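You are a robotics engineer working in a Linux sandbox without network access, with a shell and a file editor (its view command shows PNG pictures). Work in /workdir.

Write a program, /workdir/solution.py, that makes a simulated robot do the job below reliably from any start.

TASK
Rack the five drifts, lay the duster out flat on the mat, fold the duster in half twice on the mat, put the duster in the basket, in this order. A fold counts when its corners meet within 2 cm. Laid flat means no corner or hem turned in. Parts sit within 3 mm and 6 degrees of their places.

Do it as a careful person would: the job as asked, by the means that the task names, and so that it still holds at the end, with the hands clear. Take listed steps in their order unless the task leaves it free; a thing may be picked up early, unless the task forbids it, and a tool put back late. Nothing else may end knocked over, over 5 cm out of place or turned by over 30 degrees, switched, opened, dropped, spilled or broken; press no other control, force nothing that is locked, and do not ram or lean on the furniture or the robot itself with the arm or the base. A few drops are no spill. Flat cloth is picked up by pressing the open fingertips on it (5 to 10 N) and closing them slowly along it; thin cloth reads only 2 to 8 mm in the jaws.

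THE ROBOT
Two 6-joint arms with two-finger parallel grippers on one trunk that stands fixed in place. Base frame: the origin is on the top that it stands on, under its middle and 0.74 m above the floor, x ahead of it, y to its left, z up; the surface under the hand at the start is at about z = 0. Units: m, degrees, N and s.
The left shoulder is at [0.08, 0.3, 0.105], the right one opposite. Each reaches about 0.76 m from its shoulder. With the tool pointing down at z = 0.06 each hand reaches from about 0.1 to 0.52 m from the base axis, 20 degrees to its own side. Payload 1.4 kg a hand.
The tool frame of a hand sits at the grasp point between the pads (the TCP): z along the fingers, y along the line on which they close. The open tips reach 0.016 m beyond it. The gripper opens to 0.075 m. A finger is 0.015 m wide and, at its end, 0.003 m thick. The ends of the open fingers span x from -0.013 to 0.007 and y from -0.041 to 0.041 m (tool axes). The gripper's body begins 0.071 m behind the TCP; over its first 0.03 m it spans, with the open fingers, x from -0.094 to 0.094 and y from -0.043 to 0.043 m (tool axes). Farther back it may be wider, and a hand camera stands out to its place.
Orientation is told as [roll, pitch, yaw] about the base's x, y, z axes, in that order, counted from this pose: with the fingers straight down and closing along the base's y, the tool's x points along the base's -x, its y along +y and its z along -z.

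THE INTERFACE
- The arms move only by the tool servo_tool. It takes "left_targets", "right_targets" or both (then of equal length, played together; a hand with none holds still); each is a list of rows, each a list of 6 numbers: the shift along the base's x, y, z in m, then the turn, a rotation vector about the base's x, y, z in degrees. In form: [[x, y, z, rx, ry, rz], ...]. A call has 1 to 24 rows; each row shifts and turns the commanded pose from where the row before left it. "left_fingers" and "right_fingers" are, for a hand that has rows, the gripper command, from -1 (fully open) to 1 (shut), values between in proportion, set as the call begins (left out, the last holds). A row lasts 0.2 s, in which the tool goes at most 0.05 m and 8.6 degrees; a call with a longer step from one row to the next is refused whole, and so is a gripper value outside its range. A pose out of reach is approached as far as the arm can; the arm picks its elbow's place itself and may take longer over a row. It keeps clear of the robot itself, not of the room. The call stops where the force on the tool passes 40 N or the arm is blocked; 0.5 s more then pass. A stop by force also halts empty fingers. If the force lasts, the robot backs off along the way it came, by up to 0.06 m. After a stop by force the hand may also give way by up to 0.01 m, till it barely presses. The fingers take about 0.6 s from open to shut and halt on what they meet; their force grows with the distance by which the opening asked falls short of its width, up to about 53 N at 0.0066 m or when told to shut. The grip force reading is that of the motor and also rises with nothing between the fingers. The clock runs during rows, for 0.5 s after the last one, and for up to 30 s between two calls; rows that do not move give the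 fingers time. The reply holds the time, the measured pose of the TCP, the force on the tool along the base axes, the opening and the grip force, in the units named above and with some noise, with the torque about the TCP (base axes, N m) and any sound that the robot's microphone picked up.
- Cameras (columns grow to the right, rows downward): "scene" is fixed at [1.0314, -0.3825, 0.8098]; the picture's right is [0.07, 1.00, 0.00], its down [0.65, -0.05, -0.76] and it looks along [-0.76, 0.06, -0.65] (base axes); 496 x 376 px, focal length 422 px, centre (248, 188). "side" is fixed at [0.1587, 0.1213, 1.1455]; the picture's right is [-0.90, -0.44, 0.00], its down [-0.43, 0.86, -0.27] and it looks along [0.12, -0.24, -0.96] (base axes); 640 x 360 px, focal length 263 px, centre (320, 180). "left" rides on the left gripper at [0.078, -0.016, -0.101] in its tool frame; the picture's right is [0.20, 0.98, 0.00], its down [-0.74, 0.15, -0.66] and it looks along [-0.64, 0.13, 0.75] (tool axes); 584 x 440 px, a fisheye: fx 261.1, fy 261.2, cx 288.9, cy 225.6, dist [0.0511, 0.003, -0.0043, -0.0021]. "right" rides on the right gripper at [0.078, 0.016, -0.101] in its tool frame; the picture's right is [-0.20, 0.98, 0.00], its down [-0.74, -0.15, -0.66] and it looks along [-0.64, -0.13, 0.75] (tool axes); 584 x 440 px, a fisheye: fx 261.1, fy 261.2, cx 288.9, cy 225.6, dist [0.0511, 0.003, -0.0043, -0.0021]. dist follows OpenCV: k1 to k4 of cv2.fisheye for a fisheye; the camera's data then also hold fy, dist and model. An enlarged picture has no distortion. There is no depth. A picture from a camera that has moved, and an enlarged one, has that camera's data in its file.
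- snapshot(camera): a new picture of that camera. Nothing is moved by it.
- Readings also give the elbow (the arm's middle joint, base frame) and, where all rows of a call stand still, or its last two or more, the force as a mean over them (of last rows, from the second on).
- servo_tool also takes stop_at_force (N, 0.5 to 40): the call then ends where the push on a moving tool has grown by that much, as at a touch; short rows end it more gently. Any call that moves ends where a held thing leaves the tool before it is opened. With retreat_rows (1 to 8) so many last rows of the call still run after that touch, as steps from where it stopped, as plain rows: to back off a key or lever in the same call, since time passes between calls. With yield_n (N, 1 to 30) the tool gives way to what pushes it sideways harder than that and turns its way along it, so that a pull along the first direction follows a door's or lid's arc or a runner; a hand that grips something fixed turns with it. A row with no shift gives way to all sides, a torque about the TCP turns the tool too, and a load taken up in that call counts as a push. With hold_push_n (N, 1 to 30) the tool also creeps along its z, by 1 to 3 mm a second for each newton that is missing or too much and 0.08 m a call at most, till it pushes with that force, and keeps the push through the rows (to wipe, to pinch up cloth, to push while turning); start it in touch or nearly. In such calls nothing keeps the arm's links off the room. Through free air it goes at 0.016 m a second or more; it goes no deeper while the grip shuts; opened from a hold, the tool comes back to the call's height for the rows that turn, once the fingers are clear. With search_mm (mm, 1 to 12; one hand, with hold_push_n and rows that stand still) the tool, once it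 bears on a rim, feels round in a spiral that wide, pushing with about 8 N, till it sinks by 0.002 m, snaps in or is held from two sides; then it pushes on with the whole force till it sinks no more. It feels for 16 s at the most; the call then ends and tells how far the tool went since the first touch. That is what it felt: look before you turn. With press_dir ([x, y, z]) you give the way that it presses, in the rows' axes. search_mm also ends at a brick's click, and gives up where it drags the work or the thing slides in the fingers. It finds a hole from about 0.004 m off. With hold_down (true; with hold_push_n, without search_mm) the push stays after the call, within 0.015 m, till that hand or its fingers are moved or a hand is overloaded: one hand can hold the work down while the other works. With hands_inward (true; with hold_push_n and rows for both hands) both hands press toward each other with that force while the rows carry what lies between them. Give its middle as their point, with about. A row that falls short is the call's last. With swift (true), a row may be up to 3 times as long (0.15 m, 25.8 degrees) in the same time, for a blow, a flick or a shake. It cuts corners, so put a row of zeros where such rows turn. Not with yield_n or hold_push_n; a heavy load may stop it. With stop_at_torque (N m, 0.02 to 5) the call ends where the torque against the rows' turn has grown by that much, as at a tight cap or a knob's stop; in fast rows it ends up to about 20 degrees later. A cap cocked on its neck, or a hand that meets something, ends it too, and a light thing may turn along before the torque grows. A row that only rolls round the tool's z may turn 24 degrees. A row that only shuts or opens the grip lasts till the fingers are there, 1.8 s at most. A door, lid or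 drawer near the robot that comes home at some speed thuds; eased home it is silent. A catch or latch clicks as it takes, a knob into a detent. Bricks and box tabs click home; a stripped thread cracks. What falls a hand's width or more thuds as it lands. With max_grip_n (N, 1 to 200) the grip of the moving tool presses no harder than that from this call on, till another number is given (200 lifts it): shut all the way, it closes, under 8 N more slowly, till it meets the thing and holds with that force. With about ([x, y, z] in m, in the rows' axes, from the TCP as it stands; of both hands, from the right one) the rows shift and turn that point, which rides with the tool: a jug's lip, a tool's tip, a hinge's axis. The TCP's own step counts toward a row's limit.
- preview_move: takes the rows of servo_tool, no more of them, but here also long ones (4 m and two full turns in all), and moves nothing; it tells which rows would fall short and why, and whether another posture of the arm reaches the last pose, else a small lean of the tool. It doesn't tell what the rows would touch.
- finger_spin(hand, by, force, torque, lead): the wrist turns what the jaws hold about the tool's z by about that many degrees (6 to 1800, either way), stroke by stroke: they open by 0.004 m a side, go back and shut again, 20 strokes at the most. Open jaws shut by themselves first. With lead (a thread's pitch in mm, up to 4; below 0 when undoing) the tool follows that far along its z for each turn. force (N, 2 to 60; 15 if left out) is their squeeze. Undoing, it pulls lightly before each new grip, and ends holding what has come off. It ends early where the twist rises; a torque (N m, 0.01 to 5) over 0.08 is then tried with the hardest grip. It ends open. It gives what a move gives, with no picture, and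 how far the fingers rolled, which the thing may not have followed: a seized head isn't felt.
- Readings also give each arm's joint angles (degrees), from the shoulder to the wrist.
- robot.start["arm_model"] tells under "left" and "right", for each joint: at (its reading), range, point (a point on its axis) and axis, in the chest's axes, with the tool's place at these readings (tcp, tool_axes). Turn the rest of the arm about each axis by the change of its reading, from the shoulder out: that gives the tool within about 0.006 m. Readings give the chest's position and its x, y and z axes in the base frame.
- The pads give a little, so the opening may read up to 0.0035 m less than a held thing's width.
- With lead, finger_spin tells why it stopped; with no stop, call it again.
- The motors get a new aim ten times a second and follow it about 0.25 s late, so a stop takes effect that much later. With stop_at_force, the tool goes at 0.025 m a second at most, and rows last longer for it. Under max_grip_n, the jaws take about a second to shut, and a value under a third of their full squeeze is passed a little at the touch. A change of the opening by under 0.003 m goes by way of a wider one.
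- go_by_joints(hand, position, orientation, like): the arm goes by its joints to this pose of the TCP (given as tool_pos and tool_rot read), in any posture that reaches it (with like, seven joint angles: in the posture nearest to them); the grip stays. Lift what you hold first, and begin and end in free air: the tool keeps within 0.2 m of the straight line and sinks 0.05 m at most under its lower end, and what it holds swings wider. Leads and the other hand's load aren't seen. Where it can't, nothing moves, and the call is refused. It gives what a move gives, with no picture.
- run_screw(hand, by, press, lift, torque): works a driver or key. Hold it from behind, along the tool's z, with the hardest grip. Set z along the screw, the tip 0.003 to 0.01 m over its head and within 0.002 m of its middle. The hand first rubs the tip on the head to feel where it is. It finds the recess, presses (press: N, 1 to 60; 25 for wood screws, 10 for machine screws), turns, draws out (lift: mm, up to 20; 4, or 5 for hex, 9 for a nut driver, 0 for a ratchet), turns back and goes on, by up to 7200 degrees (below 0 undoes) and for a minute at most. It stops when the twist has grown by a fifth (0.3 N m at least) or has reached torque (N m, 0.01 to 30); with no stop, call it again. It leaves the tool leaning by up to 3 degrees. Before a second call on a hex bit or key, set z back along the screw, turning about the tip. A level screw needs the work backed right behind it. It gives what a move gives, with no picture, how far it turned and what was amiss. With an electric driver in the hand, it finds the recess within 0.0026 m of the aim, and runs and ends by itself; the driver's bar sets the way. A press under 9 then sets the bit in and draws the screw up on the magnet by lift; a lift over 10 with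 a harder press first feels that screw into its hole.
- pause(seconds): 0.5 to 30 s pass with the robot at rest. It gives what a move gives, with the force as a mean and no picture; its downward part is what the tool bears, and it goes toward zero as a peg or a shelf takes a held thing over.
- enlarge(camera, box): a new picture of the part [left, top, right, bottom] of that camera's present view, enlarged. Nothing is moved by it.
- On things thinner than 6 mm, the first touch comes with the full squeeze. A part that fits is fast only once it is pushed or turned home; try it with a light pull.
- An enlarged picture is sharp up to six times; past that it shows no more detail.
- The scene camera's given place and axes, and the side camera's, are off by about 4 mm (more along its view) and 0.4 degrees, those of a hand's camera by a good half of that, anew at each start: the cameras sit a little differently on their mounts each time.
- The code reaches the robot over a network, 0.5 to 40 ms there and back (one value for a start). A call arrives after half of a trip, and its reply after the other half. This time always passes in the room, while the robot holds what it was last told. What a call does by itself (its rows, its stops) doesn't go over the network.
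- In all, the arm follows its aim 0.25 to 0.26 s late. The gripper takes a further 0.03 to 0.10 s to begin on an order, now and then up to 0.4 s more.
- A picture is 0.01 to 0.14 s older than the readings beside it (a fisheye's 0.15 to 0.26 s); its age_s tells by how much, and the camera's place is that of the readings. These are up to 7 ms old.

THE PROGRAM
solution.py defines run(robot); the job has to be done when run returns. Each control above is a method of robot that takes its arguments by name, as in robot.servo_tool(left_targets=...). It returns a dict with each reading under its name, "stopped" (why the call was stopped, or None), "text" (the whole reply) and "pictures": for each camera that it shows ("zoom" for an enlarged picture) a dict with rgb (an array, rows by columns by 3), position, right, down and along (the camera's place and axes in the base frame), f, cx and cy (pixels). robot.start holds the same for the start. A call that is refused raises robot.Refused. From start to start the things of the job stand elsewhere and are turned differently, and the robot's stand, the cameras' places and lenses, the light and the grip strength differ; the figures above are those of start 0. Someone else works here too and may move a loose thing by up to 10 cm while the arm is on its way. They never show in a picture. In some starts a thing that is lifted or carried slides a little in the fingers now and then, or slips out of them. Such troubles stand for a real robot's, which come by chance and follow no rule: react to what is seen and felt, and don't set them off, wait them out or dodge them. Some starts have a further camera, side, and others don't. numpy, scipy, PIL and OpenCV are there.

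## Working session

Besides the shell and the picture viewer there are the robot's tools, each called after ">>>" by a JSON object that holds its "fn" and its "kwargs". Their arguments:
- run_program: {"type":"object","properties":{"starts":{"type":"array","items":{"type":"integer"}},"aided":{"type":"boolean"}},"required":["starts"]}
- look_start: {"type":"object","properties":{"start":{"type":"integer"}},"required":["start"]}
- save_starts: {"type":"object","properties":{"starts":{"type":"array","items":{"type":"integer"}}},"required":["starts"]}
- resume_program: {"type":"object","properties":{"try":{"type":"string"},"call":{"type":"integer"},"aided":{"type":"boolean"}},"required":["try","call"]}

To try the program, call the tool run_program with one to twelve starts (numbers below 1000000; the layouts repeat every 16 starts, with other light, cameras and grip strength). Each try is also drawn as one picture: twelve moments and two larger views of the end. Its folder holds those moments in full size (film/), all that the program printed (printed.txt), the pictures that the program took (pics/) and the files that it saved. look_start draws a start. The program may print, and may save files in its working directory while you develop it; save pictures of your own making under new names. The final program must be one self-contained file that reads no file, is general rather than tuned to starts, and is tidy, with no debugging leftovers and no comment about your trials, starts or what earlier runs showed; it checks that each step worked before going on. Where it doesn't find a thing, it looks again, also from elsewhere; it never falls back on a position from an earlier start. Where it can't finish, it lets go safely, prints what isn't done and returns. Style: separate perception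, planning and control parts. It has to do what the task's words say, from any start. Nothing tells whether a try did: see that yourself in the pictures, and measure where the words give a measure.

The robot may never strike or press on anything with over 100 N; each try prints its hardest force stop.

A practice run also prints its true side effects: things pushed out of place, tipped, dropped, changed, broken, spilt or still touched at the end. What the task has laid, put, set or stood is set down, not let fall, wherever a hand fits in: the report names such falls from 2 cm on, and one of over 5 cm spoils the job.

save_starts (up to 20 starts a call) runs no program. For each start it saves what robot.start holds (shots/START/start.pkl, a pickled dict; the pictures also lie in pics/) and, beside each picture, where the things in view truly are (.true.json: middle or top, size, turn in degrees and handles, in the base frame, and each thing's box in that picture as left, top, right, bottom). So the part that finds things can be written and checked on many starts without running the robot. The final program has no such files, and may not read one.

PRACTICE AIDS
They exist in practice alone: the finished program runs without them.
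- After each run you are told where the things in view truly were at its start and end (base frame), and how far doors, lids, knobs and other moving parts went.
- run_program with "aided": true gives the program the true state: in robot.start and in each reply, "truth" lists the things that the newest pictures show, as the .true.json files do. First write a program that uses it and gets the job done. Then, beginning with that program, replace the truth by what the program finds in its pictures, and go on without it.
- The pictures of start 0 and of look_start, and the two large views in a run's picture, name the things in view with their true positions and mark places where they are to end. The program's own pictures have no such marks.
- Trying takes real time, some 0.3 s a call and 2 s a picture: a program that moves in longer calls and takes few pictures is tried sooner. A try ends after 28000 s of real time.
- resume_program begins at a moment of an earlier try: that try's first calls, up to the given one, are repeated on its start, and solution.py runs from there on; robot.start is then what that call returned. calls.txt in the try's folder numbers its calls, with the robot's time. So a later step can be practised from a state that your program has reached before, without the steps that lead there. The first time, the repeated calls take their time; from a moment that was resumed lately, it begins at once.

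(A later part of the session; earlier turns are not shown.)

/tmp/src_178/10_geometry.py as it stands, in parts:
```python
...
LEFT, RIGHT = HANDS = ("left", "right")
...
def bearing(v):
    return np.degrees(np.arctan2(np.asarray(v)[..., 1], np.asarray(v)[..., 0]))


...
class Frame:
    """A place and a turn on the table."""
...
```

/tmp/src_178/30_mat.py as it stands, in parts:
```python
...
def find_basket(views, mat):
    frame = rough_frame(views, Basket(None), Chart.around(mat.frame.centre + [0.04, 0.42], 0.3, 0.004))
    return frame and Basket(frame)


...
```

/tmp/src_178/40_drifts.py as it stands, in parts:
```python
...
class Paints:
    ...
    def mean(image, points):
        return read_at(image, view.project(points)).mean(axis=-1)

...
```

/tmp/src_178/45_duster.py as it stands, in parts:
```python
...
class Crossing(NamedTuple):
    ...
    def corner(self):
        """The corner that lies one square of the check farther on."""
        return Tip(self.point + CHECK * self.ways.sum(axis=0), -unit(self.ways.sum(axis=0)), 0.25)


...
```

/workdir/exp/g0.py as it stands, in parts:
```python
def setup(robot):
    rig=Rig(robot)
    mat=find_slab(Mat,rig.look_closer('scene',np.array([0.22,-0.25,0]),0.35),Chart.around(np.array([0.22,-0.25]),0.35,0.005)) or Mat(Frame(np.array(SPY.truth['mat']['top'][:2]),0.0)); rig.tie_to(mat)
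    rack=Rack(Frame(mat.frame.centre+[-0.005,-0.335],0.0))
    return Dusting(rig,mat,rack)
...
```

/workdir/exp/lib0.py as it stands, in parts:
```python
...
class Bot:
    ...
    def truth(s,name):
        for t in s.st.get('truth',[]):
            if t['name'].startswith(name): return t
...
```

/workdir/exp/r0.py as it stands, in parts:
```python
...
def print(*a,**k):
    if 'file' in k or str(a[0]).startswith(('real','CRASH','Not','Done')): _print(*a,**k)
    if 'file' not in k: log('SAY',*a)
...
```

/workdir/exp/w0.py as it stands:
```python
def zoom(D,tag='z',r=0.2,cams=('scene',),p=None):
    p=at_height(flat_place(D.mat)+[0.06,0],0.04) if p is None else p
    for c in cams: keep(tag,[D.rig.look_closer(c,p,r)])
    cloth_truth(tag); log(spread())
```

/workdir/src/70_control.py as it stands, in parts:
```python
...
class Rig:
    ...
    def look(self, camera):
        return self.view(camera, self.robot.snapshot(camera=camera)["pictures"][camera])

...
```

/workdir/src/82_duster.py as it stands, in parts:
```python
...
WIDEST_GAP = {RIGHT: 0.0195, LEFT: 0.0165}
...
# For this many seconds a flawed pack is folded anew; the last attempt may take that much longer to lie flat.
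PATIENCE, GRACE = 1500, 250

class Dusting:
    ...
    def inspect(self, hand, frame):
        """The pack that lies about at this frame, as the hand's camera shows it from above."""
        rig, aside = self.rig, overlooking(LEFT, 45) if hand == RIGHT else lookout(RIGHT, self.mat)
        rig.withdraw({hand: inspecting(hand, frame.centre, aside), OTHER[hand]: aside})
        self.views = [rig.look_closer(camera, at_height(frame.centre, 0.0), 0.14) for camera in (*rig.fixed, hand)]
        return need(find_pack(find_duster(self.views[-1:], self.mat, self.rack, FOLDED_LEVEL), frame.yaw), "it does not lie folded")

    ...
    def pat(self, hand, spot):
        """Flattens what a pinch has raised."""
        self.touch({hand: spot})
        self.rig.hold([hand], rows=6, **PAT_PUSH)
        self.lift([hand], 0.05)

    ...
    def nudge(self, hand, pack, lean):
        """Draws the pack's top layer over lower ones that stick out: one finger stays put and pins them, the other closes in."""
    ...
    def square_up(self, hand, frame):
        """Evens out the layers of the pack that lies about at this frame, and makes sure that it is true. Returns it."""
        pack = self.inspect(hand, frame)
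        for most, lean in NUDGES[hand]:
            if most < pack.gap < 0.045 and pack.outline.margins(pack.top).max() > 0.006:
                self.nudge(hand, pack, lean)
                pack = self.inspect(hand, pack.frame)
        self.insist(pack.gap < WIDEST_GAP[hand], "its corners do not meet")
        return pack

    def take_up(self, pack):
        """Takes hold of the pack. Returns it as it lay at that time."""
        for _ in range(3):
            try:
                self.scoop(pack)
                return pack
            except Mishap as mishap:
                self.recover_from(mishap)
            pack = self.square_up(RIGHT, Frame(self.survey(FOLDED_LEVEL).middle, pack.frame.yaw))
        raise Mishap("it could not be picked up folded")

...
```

```bash
cd /workdir; cat exp/n9.py; grep -n -A22 "^def pressing\|^def nudging" src/*.py | cut -d- -f3- ; grep -n -A45 "^class Pack" src/45_duster.py; ls -ld --time-style=full-iso runs/17[0-9]_* | awk '{print $7,$9}'; ls --time-style=full-iso -l runs/179_start238/pics | sed -n '2p;$p'; tail -5 runs/179_start238/calls.txt; ls runs/179_start238/pics | tail -6
```

```text
VAR=dict(X=1)
def main(robot):
    D=setup(robot); IDS.update(zip('ABCD',map(int,VAR.get('ids','2103'))))
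    t=SPY.truth['duster']; c=np.array(t['centre'][:2]); looker=LEFT if D.mat.beyond(c)>0 else RIGHT
    globals().update(VAR)
    pack=D.square_up(looker,Frame(c,bearing(np.array(t['own_corners']).mean(axis=0)[:2]-c)-45))
    if looker==RIGHT: D.stow(D.take_up(pack))
src/64_cloth_plans.py:251:def pressing(spots, resting):
    """The poses in which these hands press their shut fingertips on the cloth, each at its spot."""
    paths = steered({hand: [holding_pose(hand, spot, attitude(STROKE_YAW[hand]))] for hand, spot in spots.items()}, resting)
    return {hand: path[0] for hand, path in paths.items()}


def drawing_back(outline, mat):
    """Where the hands press on a duster that lies too far out, and where they draw it, which it follows with some lag.

    They keep away from a corner that is turned in and from the right arm's foot, and draw the hem taut between them.
    """
    frame = Frame(outline.middle, outline.yaw())
    low, high = np.percentile(frame.to_local(outline.rim), [5, 95], axis=0)
    frame.centre = frame.to_base([low[0] + DUSTER_SIDE / 2, (low[1] + high[1]) / 2])
    starts, ends = {}, {}
    for hand in HANDS:
        side = np.array([0.0, -MIRROR[hand]])
        missing = length(outline.rim - frame.to_base(DUSTER_SIDE / 2 * (side - [1.0, 0.0]))).min()
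        starts[hand] = outline.nearest_inside(frame.to_base([STROKE_MARGIN - DUSTER_SIDE / 2, 0.0] + np.clip(0.155 - 1.5 * missing, 0.07, 0.135) * side), 0.02)
        ends[hand] = flat_place(mat) + frame.to_local(starts[hand]) + STROKE_SPREAD * side - [STROKE_LAG[hand], 0.0]
    ahead, aside = ends[RIGHT] - FOOT[RIGHT]
    short = max(np.sqrt(max(FOOT_SPARE ** 2 - aside ** 2, 0.0)) - ahead, 0.0)
    return starts, {hand: end + [short, 0.0] for hand, end in ends.items()}

src/64_cloth_plans.py:298:def nudging(hand, pack, lean):
    """How to even out the hem at which lower layers stick out most: a pose, and how far to draw the top layer.

    The hand leans on the fingertip that pins what sticks out. The other bears lightly on the top layer, so as not to take two along.
    """
    margins, corners = pack.outline.margins(pack.top), pack.corners
    hem = margins.argmax()
    way, other = pack.top.ways[[hem, 1 - hem]]
    slant = np.clip(-0.8 * corners[corners[:, hem].argmax(), 1 - hem] / margins[hem], -0.3, 0.5)
    towards = bearing(way - slant * other)
    pin = pack.top.corner.point - (0.035 + 0.025 * slant) * other + (margins[hem] - 0.005) * way
    spot = at_height(pin - (NUDGE_OPENING / 2 + 0.0015) * heading(towards), CLOTH_LEVEL)
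    options = (Pose.placing(TIP, spot, leaning(-lean, towards) @ attitude(towards + side)) for side in (-90, 90))
    pose = within_reach(hand, min(options, key=lambda pose: abs(joint_angles(hand, pose)[5])))
    return pose, np.clip(margins[hem] + 0.007, 0.02, 0.027) * heading(towards)


def scooping(pack):
    """The pose in which one right fingertip stands on the mat before the first crease, and the other on the pack."""
    yaw = pack.frame.yaw
    within = Frame(pack.outline.middle, yaw).to_base([0.0, 0.015])
    spot = within - (pack.outline.extent(within, -heading(yaw)) - SCOOP_DEPTH + SCOOP_OPENING / 2) * heading(yaw)
    return within_reach(RIGHT, Pose.placing(TIP, at_height(spot, CLOTH_LEVEL), leaning(4.5, yaw) @ attitude(yaw + 90)))
252:class Pack(NamedTuple):
253-    """The duster folded twice: its outline and the crossing on its top layer.
254-
255-    The crossing's ways lead from the first and from the second crease to the hems.
256-    """
257-    outline: Outline
258-    top: Crossing
259-
260-    @property
261-    def frame(self):
262-        return Frame(self.top.point, bearing(self.top.ways.sum(axis=0)) - 45)
263-
264-    @property
265-    def corners(self):
266-        """The layers' corners that show as steps in the outline, in the pack's axes from where the check puts the top one.
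267-
268-        The top one is added unless it is among them.
269-        """
270-        rim = Frame(self.top.corner.point, self.frame.yaw).to_local(ndimage.gaussian_filter1d(self.outline.rim, 0.8, axis=0, mode="wrap"))
271-        reach = rim @ heading(np.array([32, 58])).T
272-        steps = rim[(reach == ndimage.maximum_filter1d(reach, 7, axis=0, mode="wrap")).any(axis=1) & (length(rim) < 0.05)]
273-        return steps if np.any((steps.max(axis=1) < 0.004) & (length(steps) < 0.02)) else np.vstack([steps, np.zeros(2)])
274-
275-    @property
276-    def gap(self):
277-        """How far its corners lie apart; infinite unless it is about a square of half the duster's side."""
278-        corners, (width, height) = self.corners, self.outline.sides() - DUSTER_SIDE / 2
279-        return length(corners[:, None] - corners).max() if width > -0.008 and height < 0.032 else np.inf
280-
281-    @property
282-    def setback(self):
283-        """How far the lower half sticks out at the first crease, and so falls short at the hem, where it is hidden."""
284-        onward, aside = self.top.ways
285-        return self.outline.extent(self.top.point + 0.6 * CHECK * aside, -onward) - CHECK - OUTLINE_EXCESS
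286-
287-    def gap_to(self, point):
288-        """How far its corners lie from a hidden one."""
289-        return length(Frame(self.top.corner.point, self.frame.yaw).to_base(self.corners) - point).max()
290-
291-
292-def find_pack(outline, yaw):
293-    """The pack within this outline, whose first crease faces away from about this bearing; or None."""
294-    top = outline and outline.crossing_near(outline.middle, yaw)
295-    return top and Pack(outline, top)
11:01:17.725596196 runs/170_start194
11:02:57.465600402 runs/171_start194
11:06:01.053608146 runs/172_start194
11:09:13.569616266 runs/173_start194
11:12:03.873623449 runs/174_start194
11:14:16.997629064 runs/175_start194
11:18:43.245640294 runs/176_start194
11:41:21.581697586 runs/177_start205
11:41:47.069698661 runs/177_start206
11:35:52.417683703 runs/177_start207
11:42:00.329699221 runs/177_start208
11:42:41.605700961 runs/177_start209
11:45:19.557707624 runs/177_start210
11:41:37.885698274 runs/177_start211
11:43:01.813701814 runs/177_start212
11:42:11.677699699 runs/177_start213
11:43:31.237703055 runs/177_start214
11:41:02.513696782 runs/177_start215
11:45:27.613707963 runs/177_start216
12:09:51.769769719 runs/178_start217
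12:12:23.829776133 runs/178_start218
12:10:25.921771160 runs/178_start219
12:09:51.881769724 runs/178_start220
12:08:06.905765296 runs/178_start221
12:09:29.985768800 runs/178_start222
12:09:30.525768823 runs/178_start223
12:13:14.849778285 runs/178_start224
12:06:58.857762426 runs/178_start225
12:06:58.141762396 runs/178_start226
12:03:17.337753083 runs/178_start227
12:10:02.537770173 runs/178_start228
12:52:00.421876373 runs/179_start229
12:57:42.049890783 runs/179_start230
12:56:20.673887350 runs/179_start231
12:55:15.857884617 runs/179_start232
12:57:27.773890181 runs/179_start233
12:33:55.997830634 runs/179_start234
12:55:12.633884481 runs/179_start235
12:33:10.293828707 runs/179_start236
12:39:41.137845192 runs/179_start237
12:32:40.729827460 runs/179_start238
-rw-r--r-- 1 agent agent    274 1970-01-01 00:00:00.000000000 +0000 000_left.json
-rw-r--r-- 1 agent agent 341684 1970-01-01 00:00:00.000000000 +0000 661_zoom.png
610 820.4 s enlarge
611 823.8 s servo_tool
612 823.8 s snapshot
613 823.9 s enlarge
614 823.9 s enlarge
659_right.json
659_right.png
660_zoom.json
660_zoom.png
661_zoom.json
661_zoom.png
```

```bash
cd /workdir; cat > exp/n10.py <<'EOF'
VAR=dict(X=1)
def main(robot):
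    D=setup(robot); IDS.update(zip('ABCD',map(int,VAR.get('ids','2103'))))
    t=SPY.truth['duster']; c=np.array(t['centre'][:2])
    def tell(tag,pack):
        k=np.array(SPY.truth['duster']['own_corners'])
        d=k[:,None]-k
        print('RESULT',tag,'seen gap',round(pack.gap*1e3,1),'setback',round(pack.setback*1e3,1),'true3d',round(np.linalg.norm(d,axis=-1).max()*1e3,1),'xy',round(np.linalg.norm(d[...,:2],axis=-1).max()*1e3,1),'z',np.round(k[:,2]*1e3).tolist())
    pack=D.inspect(LEFT,Frame(c,bearing(np.array(t['own_corners']).mean(axis=0)[:2]-c)-45))
    tell('before',pack)
    for inset in (0.02,0.035):
        D.pat(LEFT,pack.top.corner.point-inset*pack.top.ways.sum(axis=0))
        pack=D.inspect(LEFT,pack.frame)
        tell('pat %g'%inset,pack)
EOF
./var n10 "X=1"; grep -n -A14 "^def setup" exp/*.py | head -60; grep -n "STROKE_YAW =\|^BASKET" src/*.py
```

```text
exp/c1.py:21:def setup(robot):
exp/c1.py-22-    rig=Rig(robot); park(rig)
exp/c1.py-23-    mat=find_mat(rig.look_closer('scene',np.array([0.22,-0.25,0]),0.33)); rig.slabs.append(mat); log('mat',mat.frame)
exp/c1.py-24-    return rig
exp/c1.py-25-def pinch_pose(h,spot,line,other,yaw_near=None):
exp/c1.py-26-    yaw,lean=box_points(arm_bearing(h,spot)+np.arange(-125,126,5.),np.arange(-30,41,5.),[0]).T[:2]
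exp/c1.py-27-    low=Pose.placing(TIP,at_height(spot,0.005+0.006*np.abs(np.sin(np.radians(lean)))),attitude(yaw,lean))
exp/c1.py-28-    hard=hardship(h,low)+hardship(h,low.moved(0.03*UP))+crowding({h:low,OTHER[h]:other})
exp/c1.py-29-    cost=30*hard+np.abs(wrap(yaw+90-line,180))+0.7*np.abs(lean)+0.1*np.abs(wrap(yaw-(arm_bearing(h,spot) if yaw_near is None else yaw_near)))
exp/c1.py-30-    i=cost.argmin()
exp/c1.py-31-    return low.item(i) if hard[i]<4 else None
exp/c1.py-32-def tilt(rig,h): return round(float(np.degrees(rig.pose(h).axes[2,1])),1)
exp/c1.py-33-def fingers(ws): return {h+'_fingers':float(1-2*w/JAW_SPAN) for h,w in ws.items()}
exp/c1.py-34-def pinch(rig,poses,ws,how=0,lift=0.03):
exp/c1.py-35-    rig.travel({h:within_reach(h,p.moved(0.045*UP)) for h,p in poses.items()},opening=0.05)
--
exp/g0.py:1:def setup(robot):
exp/g0.py-2-    rig=Rig(robot)
exp/g0.py-3-    mat=find_slab(Mat,rig.look_closer('scene',np.array([0.22,-0.25,0]),0.35),Chart.around(np.array([0.22,-0.25]),0.35,0.005)) or Mat(Frame(np.array(SPY.truth['mat']['top'][:2]),0.0)); rig.tie_to(mat)
exp/g0.py-4-    rack=Rack(Frame(mat.frame.centre+[-0.005,-0.335],0.0))
exp/g0.py-5-    return Dusting(rig,mat,rack)
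exp/g0.py-6-def racked(robot):
exp/g0.py-7-    rig=Rig(robot); rack=search_for(rig,Rack,np.array([0.24,-0.6]),0.24,(-88,-40,-65))
exp/g0.py-8-    try:
exp/g0.py-9-        if not globals().get('SKIP'): Racking(rig,rack).run()
exp/g0.py-10-    except GiveUp as e: print('Not racked',e)
exp/g0.py-11-    log('RACKED')
exp/g0.py-12-    return Dusting(rig,search_for(rig,Mat,np.array([0.22,-0.25]),0.35,(-47,0,30)),rack)
exp/g0.py-13-def corner_tips(o):
exp/g0.py-14-    """near-right, far-right, far-left, near-left"""
exp/g0.py-15-    return [max(o.tips,key=lambda t:t.point@d) for d in ([-1,-1],[1,-1],[1,1],[-1,1])]
src/64_cloth_plans.py:8:STROKE_YAW = {RIGHT: 30.0, LEFT: -10.0}
```

View /workdir/runs/179_start238/pics/661_zoom.png

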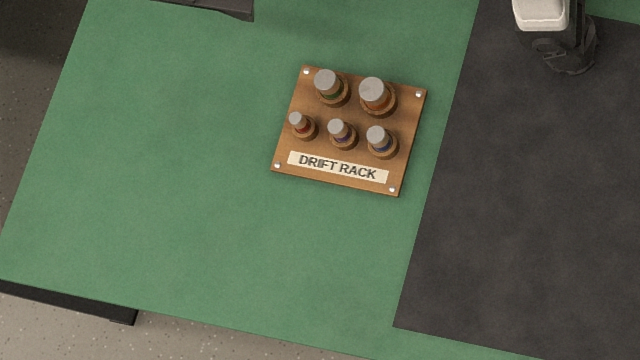

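```bash
cd /workdir; cat > exp/n10.py <<'EOF'
VAR=dict(X=1)
def main(robot):
    D=setup(robot); IDS.update(zip('ABCD',map(int,VAR.get('ids','2103'))))
    views=[D.rig.look(c) for c in (*D.rig.fixed,LEFT)]
    if 'duster' not in SPY.truth:
        b=find_basket(views,D.mat)
        try: D.inspect(LEFT,b.frame)
        except Mishap: pass
    t=SPY.truth['duster']; c=np.array(t['centre'][:2])
    def tell(tag,pack):
        k=np.array(SPY.truth['duster']['own_corners'])
        d=k[:,None]-k
        print('RESULT',tag,'seen gap',round(pack.gap*1e3,1),'setback',round(pack.setback*1e3,1),'true3d',round(np.linalg.norm(d,axis=-1).max()*1e3,1),'xy',round(np.linalg.norm(d[...,:2],axis=-1).max()*1e3,1),'z',np.round(k[:,2]*1e3).tolist())
    pack=D.inspect(LEFT,Frame(c,bearing(np.array(t['own_corners']).mean(axis=0)[:2]-c)-45))
    tell('before',pack)
    for inset in (0.02,0.035):
        D.pat(LEFT,pack.top.corner.point-inset*pack.top.ways.sum(axis=0))
        pack=D.inspect(LEFT,pack.frame)
        tell('pat %g'%inset,pack)
EOF
./var n10 "X=1"; grep -n -B2 -A6 "\.truth" exp/devlib.py | head -40
```

```text
10-    def __init__(s,robot):
11-        global SPY; SPY=s
12:        s.r=robot; s.Refused=robot.Refused; s.start=dict(robot.start); s.t=0; s.n=0; s.truth={}; s.last={}; s.t0=time.time()
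13-        s.see(s.start)
14-        if 'left_tool_pos' not in s.start: s.start.update({k:v for k,v in s.pause(seconds=0.5).items() if k!='pictures'})
15-        s.start['pictures']=dict(s.start.get('pictures') or {}); s.start['pictures'].pop('zoom',None)
16-        if 'scene' not in s.start['pictures']:
17-            for c in ('scene','side'): s.start['pictures'].update(s.snapshot(camera=c)['pictures'])
18-        s.start['pictures']=dict(sorted(s.start['pictures'].items()))
19-    def see(s,r):
20-        s.t=r.get('time_s',s.t); s.last.update({k:v for k,v in r.items() if k!='pictures'})
21:        for t in r.get('truth') or []: s.truth[t['name']]=t
22-    def __getattr__(s,name):
23-        def f(**k):
24-            r=getattr(s.r,name)(**k); s.n+=1; s.see(r)
25-            if r.get('stopped'): log('  STOPPED:',r['stopped'])
26-            for l in r['text'].split('\n'):
27-                if not l.startswith(('left_','right_','time_s','chest','taken','left joints','right joints','stops so','stopped in')) and 'times;' not in l: log('  txt:',l[:200],*([r.get('left_joint angles'),r.get('right_joint angles')] if 'reach' in l else []))
--
31-    d=dict(v.__dict__); d['rgb']=cv2.imencode('.png',v.rgb.astype(np.uint8))[1]; d['clear']=cv2.imencode('.png',v.clear)[1]; return d
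32-def keep(tag,views,**extra):
33:    with open('views.pkl','ab') as f: pickle.dump((tag,SPY.n,[pack(v) for v in views],dict(SPY.truth),extra),f)
34-def cloth_truth(tag=''):
35:    t=SPY.truth.get('duster')
36-    if t: log(tag,'TRUE',t['own_corners'],t['lies_open'],t['top_z']); return np.array(t['own_corners'])
37-def show(rig,h,tag=''):
38-    log(tag,h,rig.pose(h).at(TIP),'w',rig.opening(h),'F',SPY.last.get(h+'_wrist_force'),'g',SPY.last.get(h+'_grasp_force'))
39-def run(robot):
40-    try: main(Spy(robot))
41-    except Exception as e:
```

>>> {"fn": "resume_program", "kwargs": {"try": "179_start238", "call": 614, "aided": true}}

```text
start 238: the program ran to its end; ended at 867 s after 36 calls; force stops 0; side effects: none; picture: runs/180_start238/film.png
truly, at the start (base frame, m): red bearing drift middle [0.308, -0.616, 0.025], turned 38.0 degrees; purple bearing drift middle [0.416, -0.674, 0.025], turned -29.0 degrees; blue bearing drift middle [0.393, -0.52, 0.025], turned -152.0 degrees; green bearing drift middle [0.255, -0.71, 0.025], turned 17.0 degrees; orange bearing drift middle [0.345, -0.49, 0.025], turned 84.0 degrees; duster middle [0.292, -0.185, 0.027], its own corners [[0.247, -0.233, 0.004], [0.2, -0.158, 0.004], [0.343, -0.204, 0.055], [0.34, -0.279, 0.004]], 19% lying open; mat top [0.22, -0.2, 0.003], turned 90.0 degrees; cloth basket top [0.302, 0.218, 0.004], turned 92.0 degrees; basket middle [0.302, 0.218, 0.02], turned 92.0 degrees; clipboard middle [-0.105, -0.62, 0.009], turned 176.0 degrees
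truly, at the end (base frame, m): red bearing drift middle [0.227, -0.583, 0.033], turned 28.0 degrees; purple bearing drift middle [0.227, -0.535, 0.033], turned -34.0 degrees; blue bearing drift middle [0.227, -0.487, 0.033], turned 179.0 degrees; green bearing drift middle [0.175, -0.563, 0.033], turned 17.0 degrees; orange bearing drift middle [0.175, -0.507, 0.033], turned -5.0 degrees; duster middle [0.314, 0.235, 0.01], its own corners [[0.375, 0.153, 0.005], [0.364, 0.158, 0.013], [0.389, 0.157, 0.011], [0.385, 0.156, 0.009]], 25% lying open; mat top [0.22, -0.2, 0.003], turned 90.0 degrees; cloth basket top [0.302, 0.218, 0.004], turned 92.0 degrees; basket middle [0.302, 0.218, 0.02], turned 92.0 degrees
real 38 cpu 4
```

```bash
cd /workdir; ./mk; cat runs/180_start238/printed.txt | cut -c1-200; ls runs/180_start238/pics | grep zoom.png | tr '\n' ' '; python3 -c "
from PIL import Image
import glob
f=sorted(glob.glob('runs/180_start238/pics/*zoom.png'))[-9:]
ims=[Image.open(x).convert('RGB').resize((420,360)) for x in f]
M=Image.new('RGB',(1260,1080))
for i,m in enumerate(ims): M.paste(m,(420*(i%3),360*(i//3)))
M.save('my/pat238.png')"
```

```text
real 38 cpu 4
668_zoom.png 671_zoom.png 677_zoom.png 678_zoom.png 680_zoom.png 688_zoom.png 689_zoom.png 691_zoom.png 701_zoom.png 702_zoom.png 704_zoom.png 
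```

View /workdir/my/pat238.png

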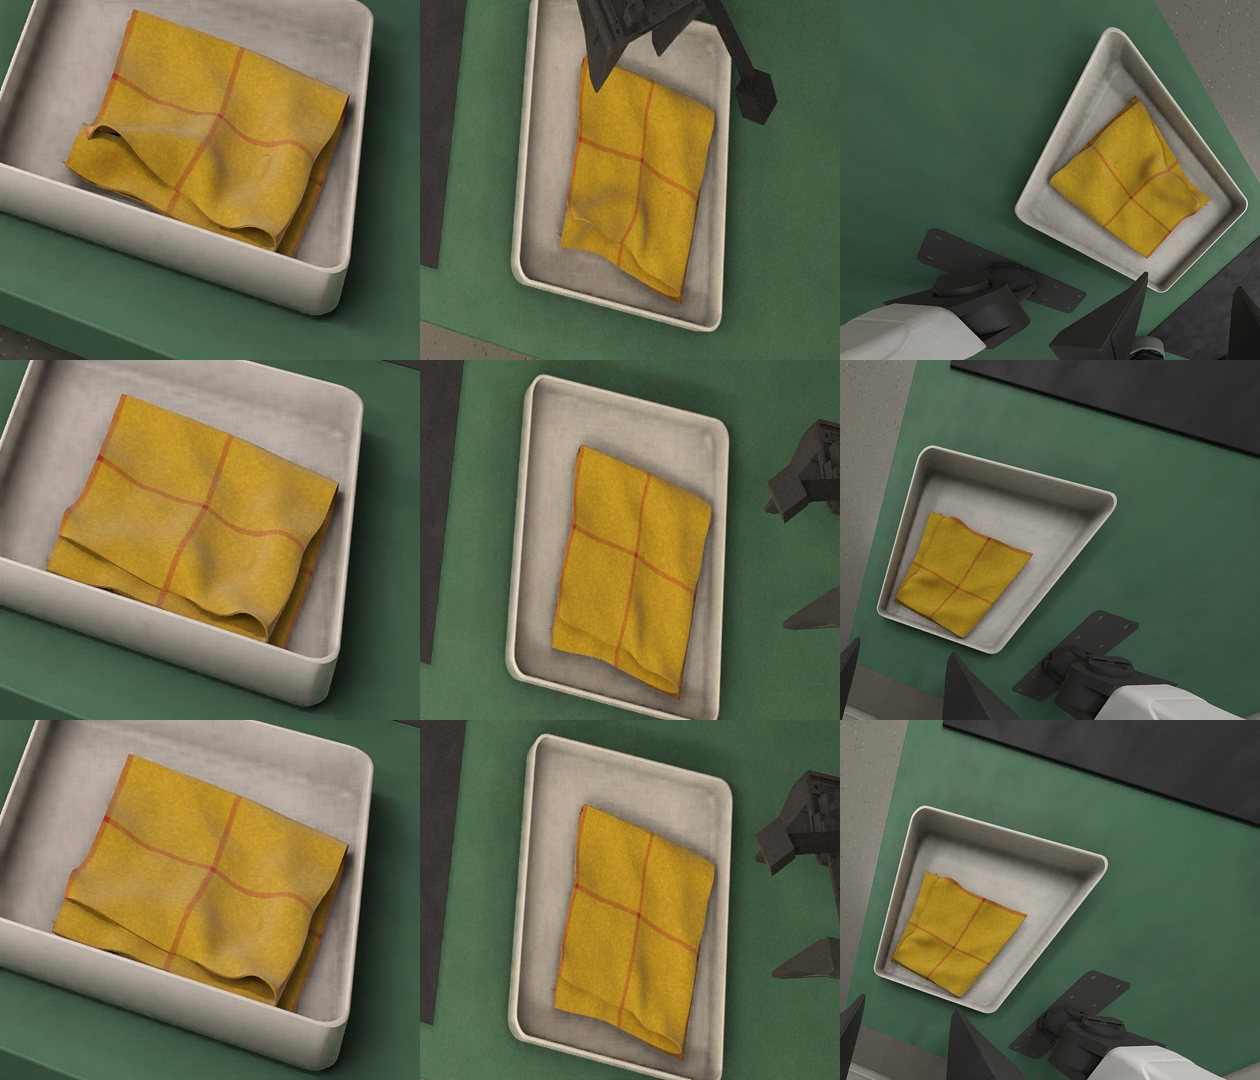

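```bash
cd /workdir; ls runs/180_start238; grep -rh RESULT runs/180_start238/*.txt
```

```text
calls.txt
film
film.png
log.txt
pics
printed.txt
solution.py
views.pkl
[833s #12] SAY RESULT before seen gap 14.4 setback -7.8 true3d 23.2 xy 22.4 z [11.0, 25.0, 19.0, 17.0]
[849s #23] SAY RESULT pat 0.02 seen gap 20.2 setback -2.5 true3d 25.2 xy 25.0 z [5.0, 13.0, 10.0, 9.0]
[867s #36] SAY RESULT pat 0.035 seen gap 20.2 setback -3.5 true3d 25.1 xy 25.0 z [5.0, 13.0, 11.0, 9.0]
```

```bash
cd /workdir; python3 - <<'EOF'
from sub import *
f='src/82_duster.py'
s=open(f).read()
a="""                self.nudge(hand, pack, lean)
                pack = self.inspect(hand, pack.frame)
"""
b="""                self.nudge(hand, pack, lean)
                pack = self.inspect(hand, pack.frame)
                if hand == LEFT and pack.gap < WIDEST_GAP[hand]:
                    pack = self.lay_corner(hand, pack)
"""
assert s.count(a)==1; s=s.replace(a,b)
a='''    def take_up(self, pack):
'''
b='''    def lay_corner(self, hand, pack):
        """Pats the pack's corners down, since a raised one hides the gap from above. Returns the pack as it then lies."""
        self.pat(hand, pack.top.corner.point - 0.02 * pack.top.ways.sum(axis=0))
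        return self.inspect(hand, pack.frame)

'''+a
assert s.count(a)==1; s=s.replace(a,b)
s=s.replace("PATIENCE, GRACE = 1500, 250","PATIENCE, GRACE = 8000, 1500")
open(f,'w').write(s)
EOF
./mk; python3 lint.py u; cp solution.py /tmp/solution_final.py
cat > exp/n11.py <<'EOF'
VAR=dict(X=1)
def main(robot):
    D=setup(robot)
    views=[D.rig.look(c) for c in (*D.rig.fixed,LEFT)]
    t=SPY.truth['duster']; c=np.array(t['centre'][:2])
    inspect=D.inspect
    def told(hand,frame):
        pack=inspect(hand,frame)
        k=np.array(SPY.truth['duster']['own_corners']); d=k[:,None]-k
        print('RESULT seen gap',round(pack.gap*1e3,1),'setback',round(pack.setback*1e3,1),'true3d',round(np.linalg.norm(d,axis=-1).max()*1e3,1),'xy',round(np.linalg.norm(d[...,:2],axis=-1).max()*1e3,1),'z',np.round(k[:,2]*1e3).tolist())
        return pack
    D.inspect=told
    pack=D.lay_corner(LEFT,D.inspect(LEFT,Frame(c,bearing(np.array(t['own_corners']).mean(axis=0)[:2]-c)-45)))
    try:
        D.square_up(LEFT,pack.frame); print('RESULT accepted')
    except Mishap as m: print('RESULT rejected',m)
EOF
./var n11 "X=1"
```

```text
unused []
```

>>> {"fn": "resume_program", "kwargs": {"try": "179_start238", "call": 614, "aided": true}}

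```text
start 238: the program ran to its end; ended at 910 s after 69 calls; force stops 0; side effects: none; picture: runs/181_start238/film.png
truly, at the start (base frame, m): red bearing drift middle [0.308, -0.616, 0.025], turned 38.0 degrees; purple bearing drift middle [0.416, -0.674, 0.025], turned -29.0 degrees; blue bearing drift middle [0.393, -0.52, 0.025], turned -152.0 degrees; green bearing drift middle [0.255, -0.71, 0.025], turned 17.0 degrees; orange bearing drift middle [0.345, -0.49, 0.025], turned 84.0 degrees; duster middle [0.292, -0.185, 0.027], its own corners [[0.247, -0.233, 0.004], [0.2, -0.158, 0.004], [0.343, -0.204, 0.055], [0.34, -0.279, 0.004]], 19% lying open; mat top [0.22, -0.2, 0.003], turned 90.0 degrees; cloth basket top [0.302, 0.218, 0.004], turned 92.0 degrees; basket middle [0.302, 0.218, 0.02], turned 92.0 degrees; clipboard middle [-0.105, -0.62, 0.009], turned 176.0 degrees
truly, at the end (base frame, m): red bearing drift middle [0.227, -0.583, 0.033], turned 28.0 degrees; purple bearing drift middle [0.227, -0.535, 0.033], turned -34.0 degrees; blue bearing drift middle [0.227, -0.487, 0.033], turned 179.0 degrees; green bearing drift middle [0.175, -0.563, 0.033], turned 17.0 degrees; orange bearing drift middle [0.175, -0.507, 0.033], turned -5.0 degrees; duster middle [0.325, 0.237, 0.01], its own corners [[0.393, 0.161, 0.014], [0.383, 0.167, 0.021], [0.406, 0.167, 0.018], [0.402, 0.165, 0.016]], 25% lying open; mat top [0.22, -0.2, 0.003], turned 90.0 degrees; cloth basket top [0.302, 0.218, 0.004], turned 92.0 degrees; basket middle [0.302, 0.218, 0.02], turned 92.0 degrees
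real 94 cpu 6
```

```bash
cd /workdir; ./mk; cmp solution.py /tmp/solution_final.py && echo final; cut -c1-200 runs/181_start238/log.txt
```

```text
final
[833s #12] REL basket gap 15 sb -6
[833s #12] SAY RESULT seen gap 14.6 setback -6.0 true3d 23.2 xy 22.4 z [11.0, 25.0, 19.0, 17.0]
[845s #19]   press {'left': ([338.4, 176.1, 10.0], 10.1, 0.1)}
[851s #25] REL basket gap 27 sb -3
[851s #25] SAY RESULT seen gap 26.9 setback -2.5 true3d 25.1 xy 25.0 z [5.0, 12.0, 10.0, 9.0]
[860s #31] REL basket gap 21 sb -4
[860s #31] SAY RESULT seen gap 20.6 setback -3.5 true3d 25.1 xy 25.0 z [5.0, 12.0, 10.0, 9.0]
[871s #39]   press {'left': ([339.3, 184.9, 7.6], 7.5, -2.3)}
[872s #40]   press {'left': ([339.5, 185.1, 7.6], 6.9, -2.3)}
[879s #45] REL  nudge m [0.0, 13.2] dir 112 0/-2.3/8 0/-2.3/7 3/-2.1/6 3/-2.4/8
[886s #51] REL basket gap 20 sb -4
[886s #51] SAY RESULT seen gap 19.6 setback -3.8 true3d 24.1 xy 24.1 z [5.0, 14.0, 14.0, 13.0]
[899s #60]   press {'left': ([341.3, 183.5, 6.8], 7.5, -1.3)}
[900s #61]   press {'left': ([341.6, 183.9, 6.8], 7.4, -1.3)}
[904s #64] REL  nudge m [0.0, 8.4] dir 116 0/-1.3/8 0/-1.3/7 2/-1.5/9 5/-1.7/7
[910s #69] REL basket gap 17 sb -4
[910s #69] SAY RESULT seen gap 16.9 setback -4.3 true3d 23.2 xy 23.0 z [14.0, 21.0, 18.0, 16.0]
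[910s #69] SAY RESULT rejected its corners do not meet
[910s #69] SAY real 94 cpu 6
```

```bash
cd /workdir; python3 -c "import solution; print(callable(solution.run), solution.PATIENCE)"; diff /tmp/solution_179.py solution.py; grep -n -i "truth\|pickle\|[^_]open(\|imwrite\|SPY" solution.py
```

```text
True 8000
2096c2096
< PATIENCE, GRACE = 1500, 250
---
> PATIENCE, GRACE = 8000, 1500
2396a2397,2398
>                 if hand == LEFT and pack.gap < WIDEST_GAP[hand]:
>                     pack = self.lay_corner(hand, pack)
2398a2401,2405
> 
>     def lay_corner(self, hand, pack):
>         """Pats the pack's corners down, since a raised one hides the gap from above. Returns the pack as it then lies."""
>         self.pat(hand, pack.top.corner.point - 0.02 * pack.top.ways.sum(axis=0))
>         return self.inspect(hand, pack.frame)
```

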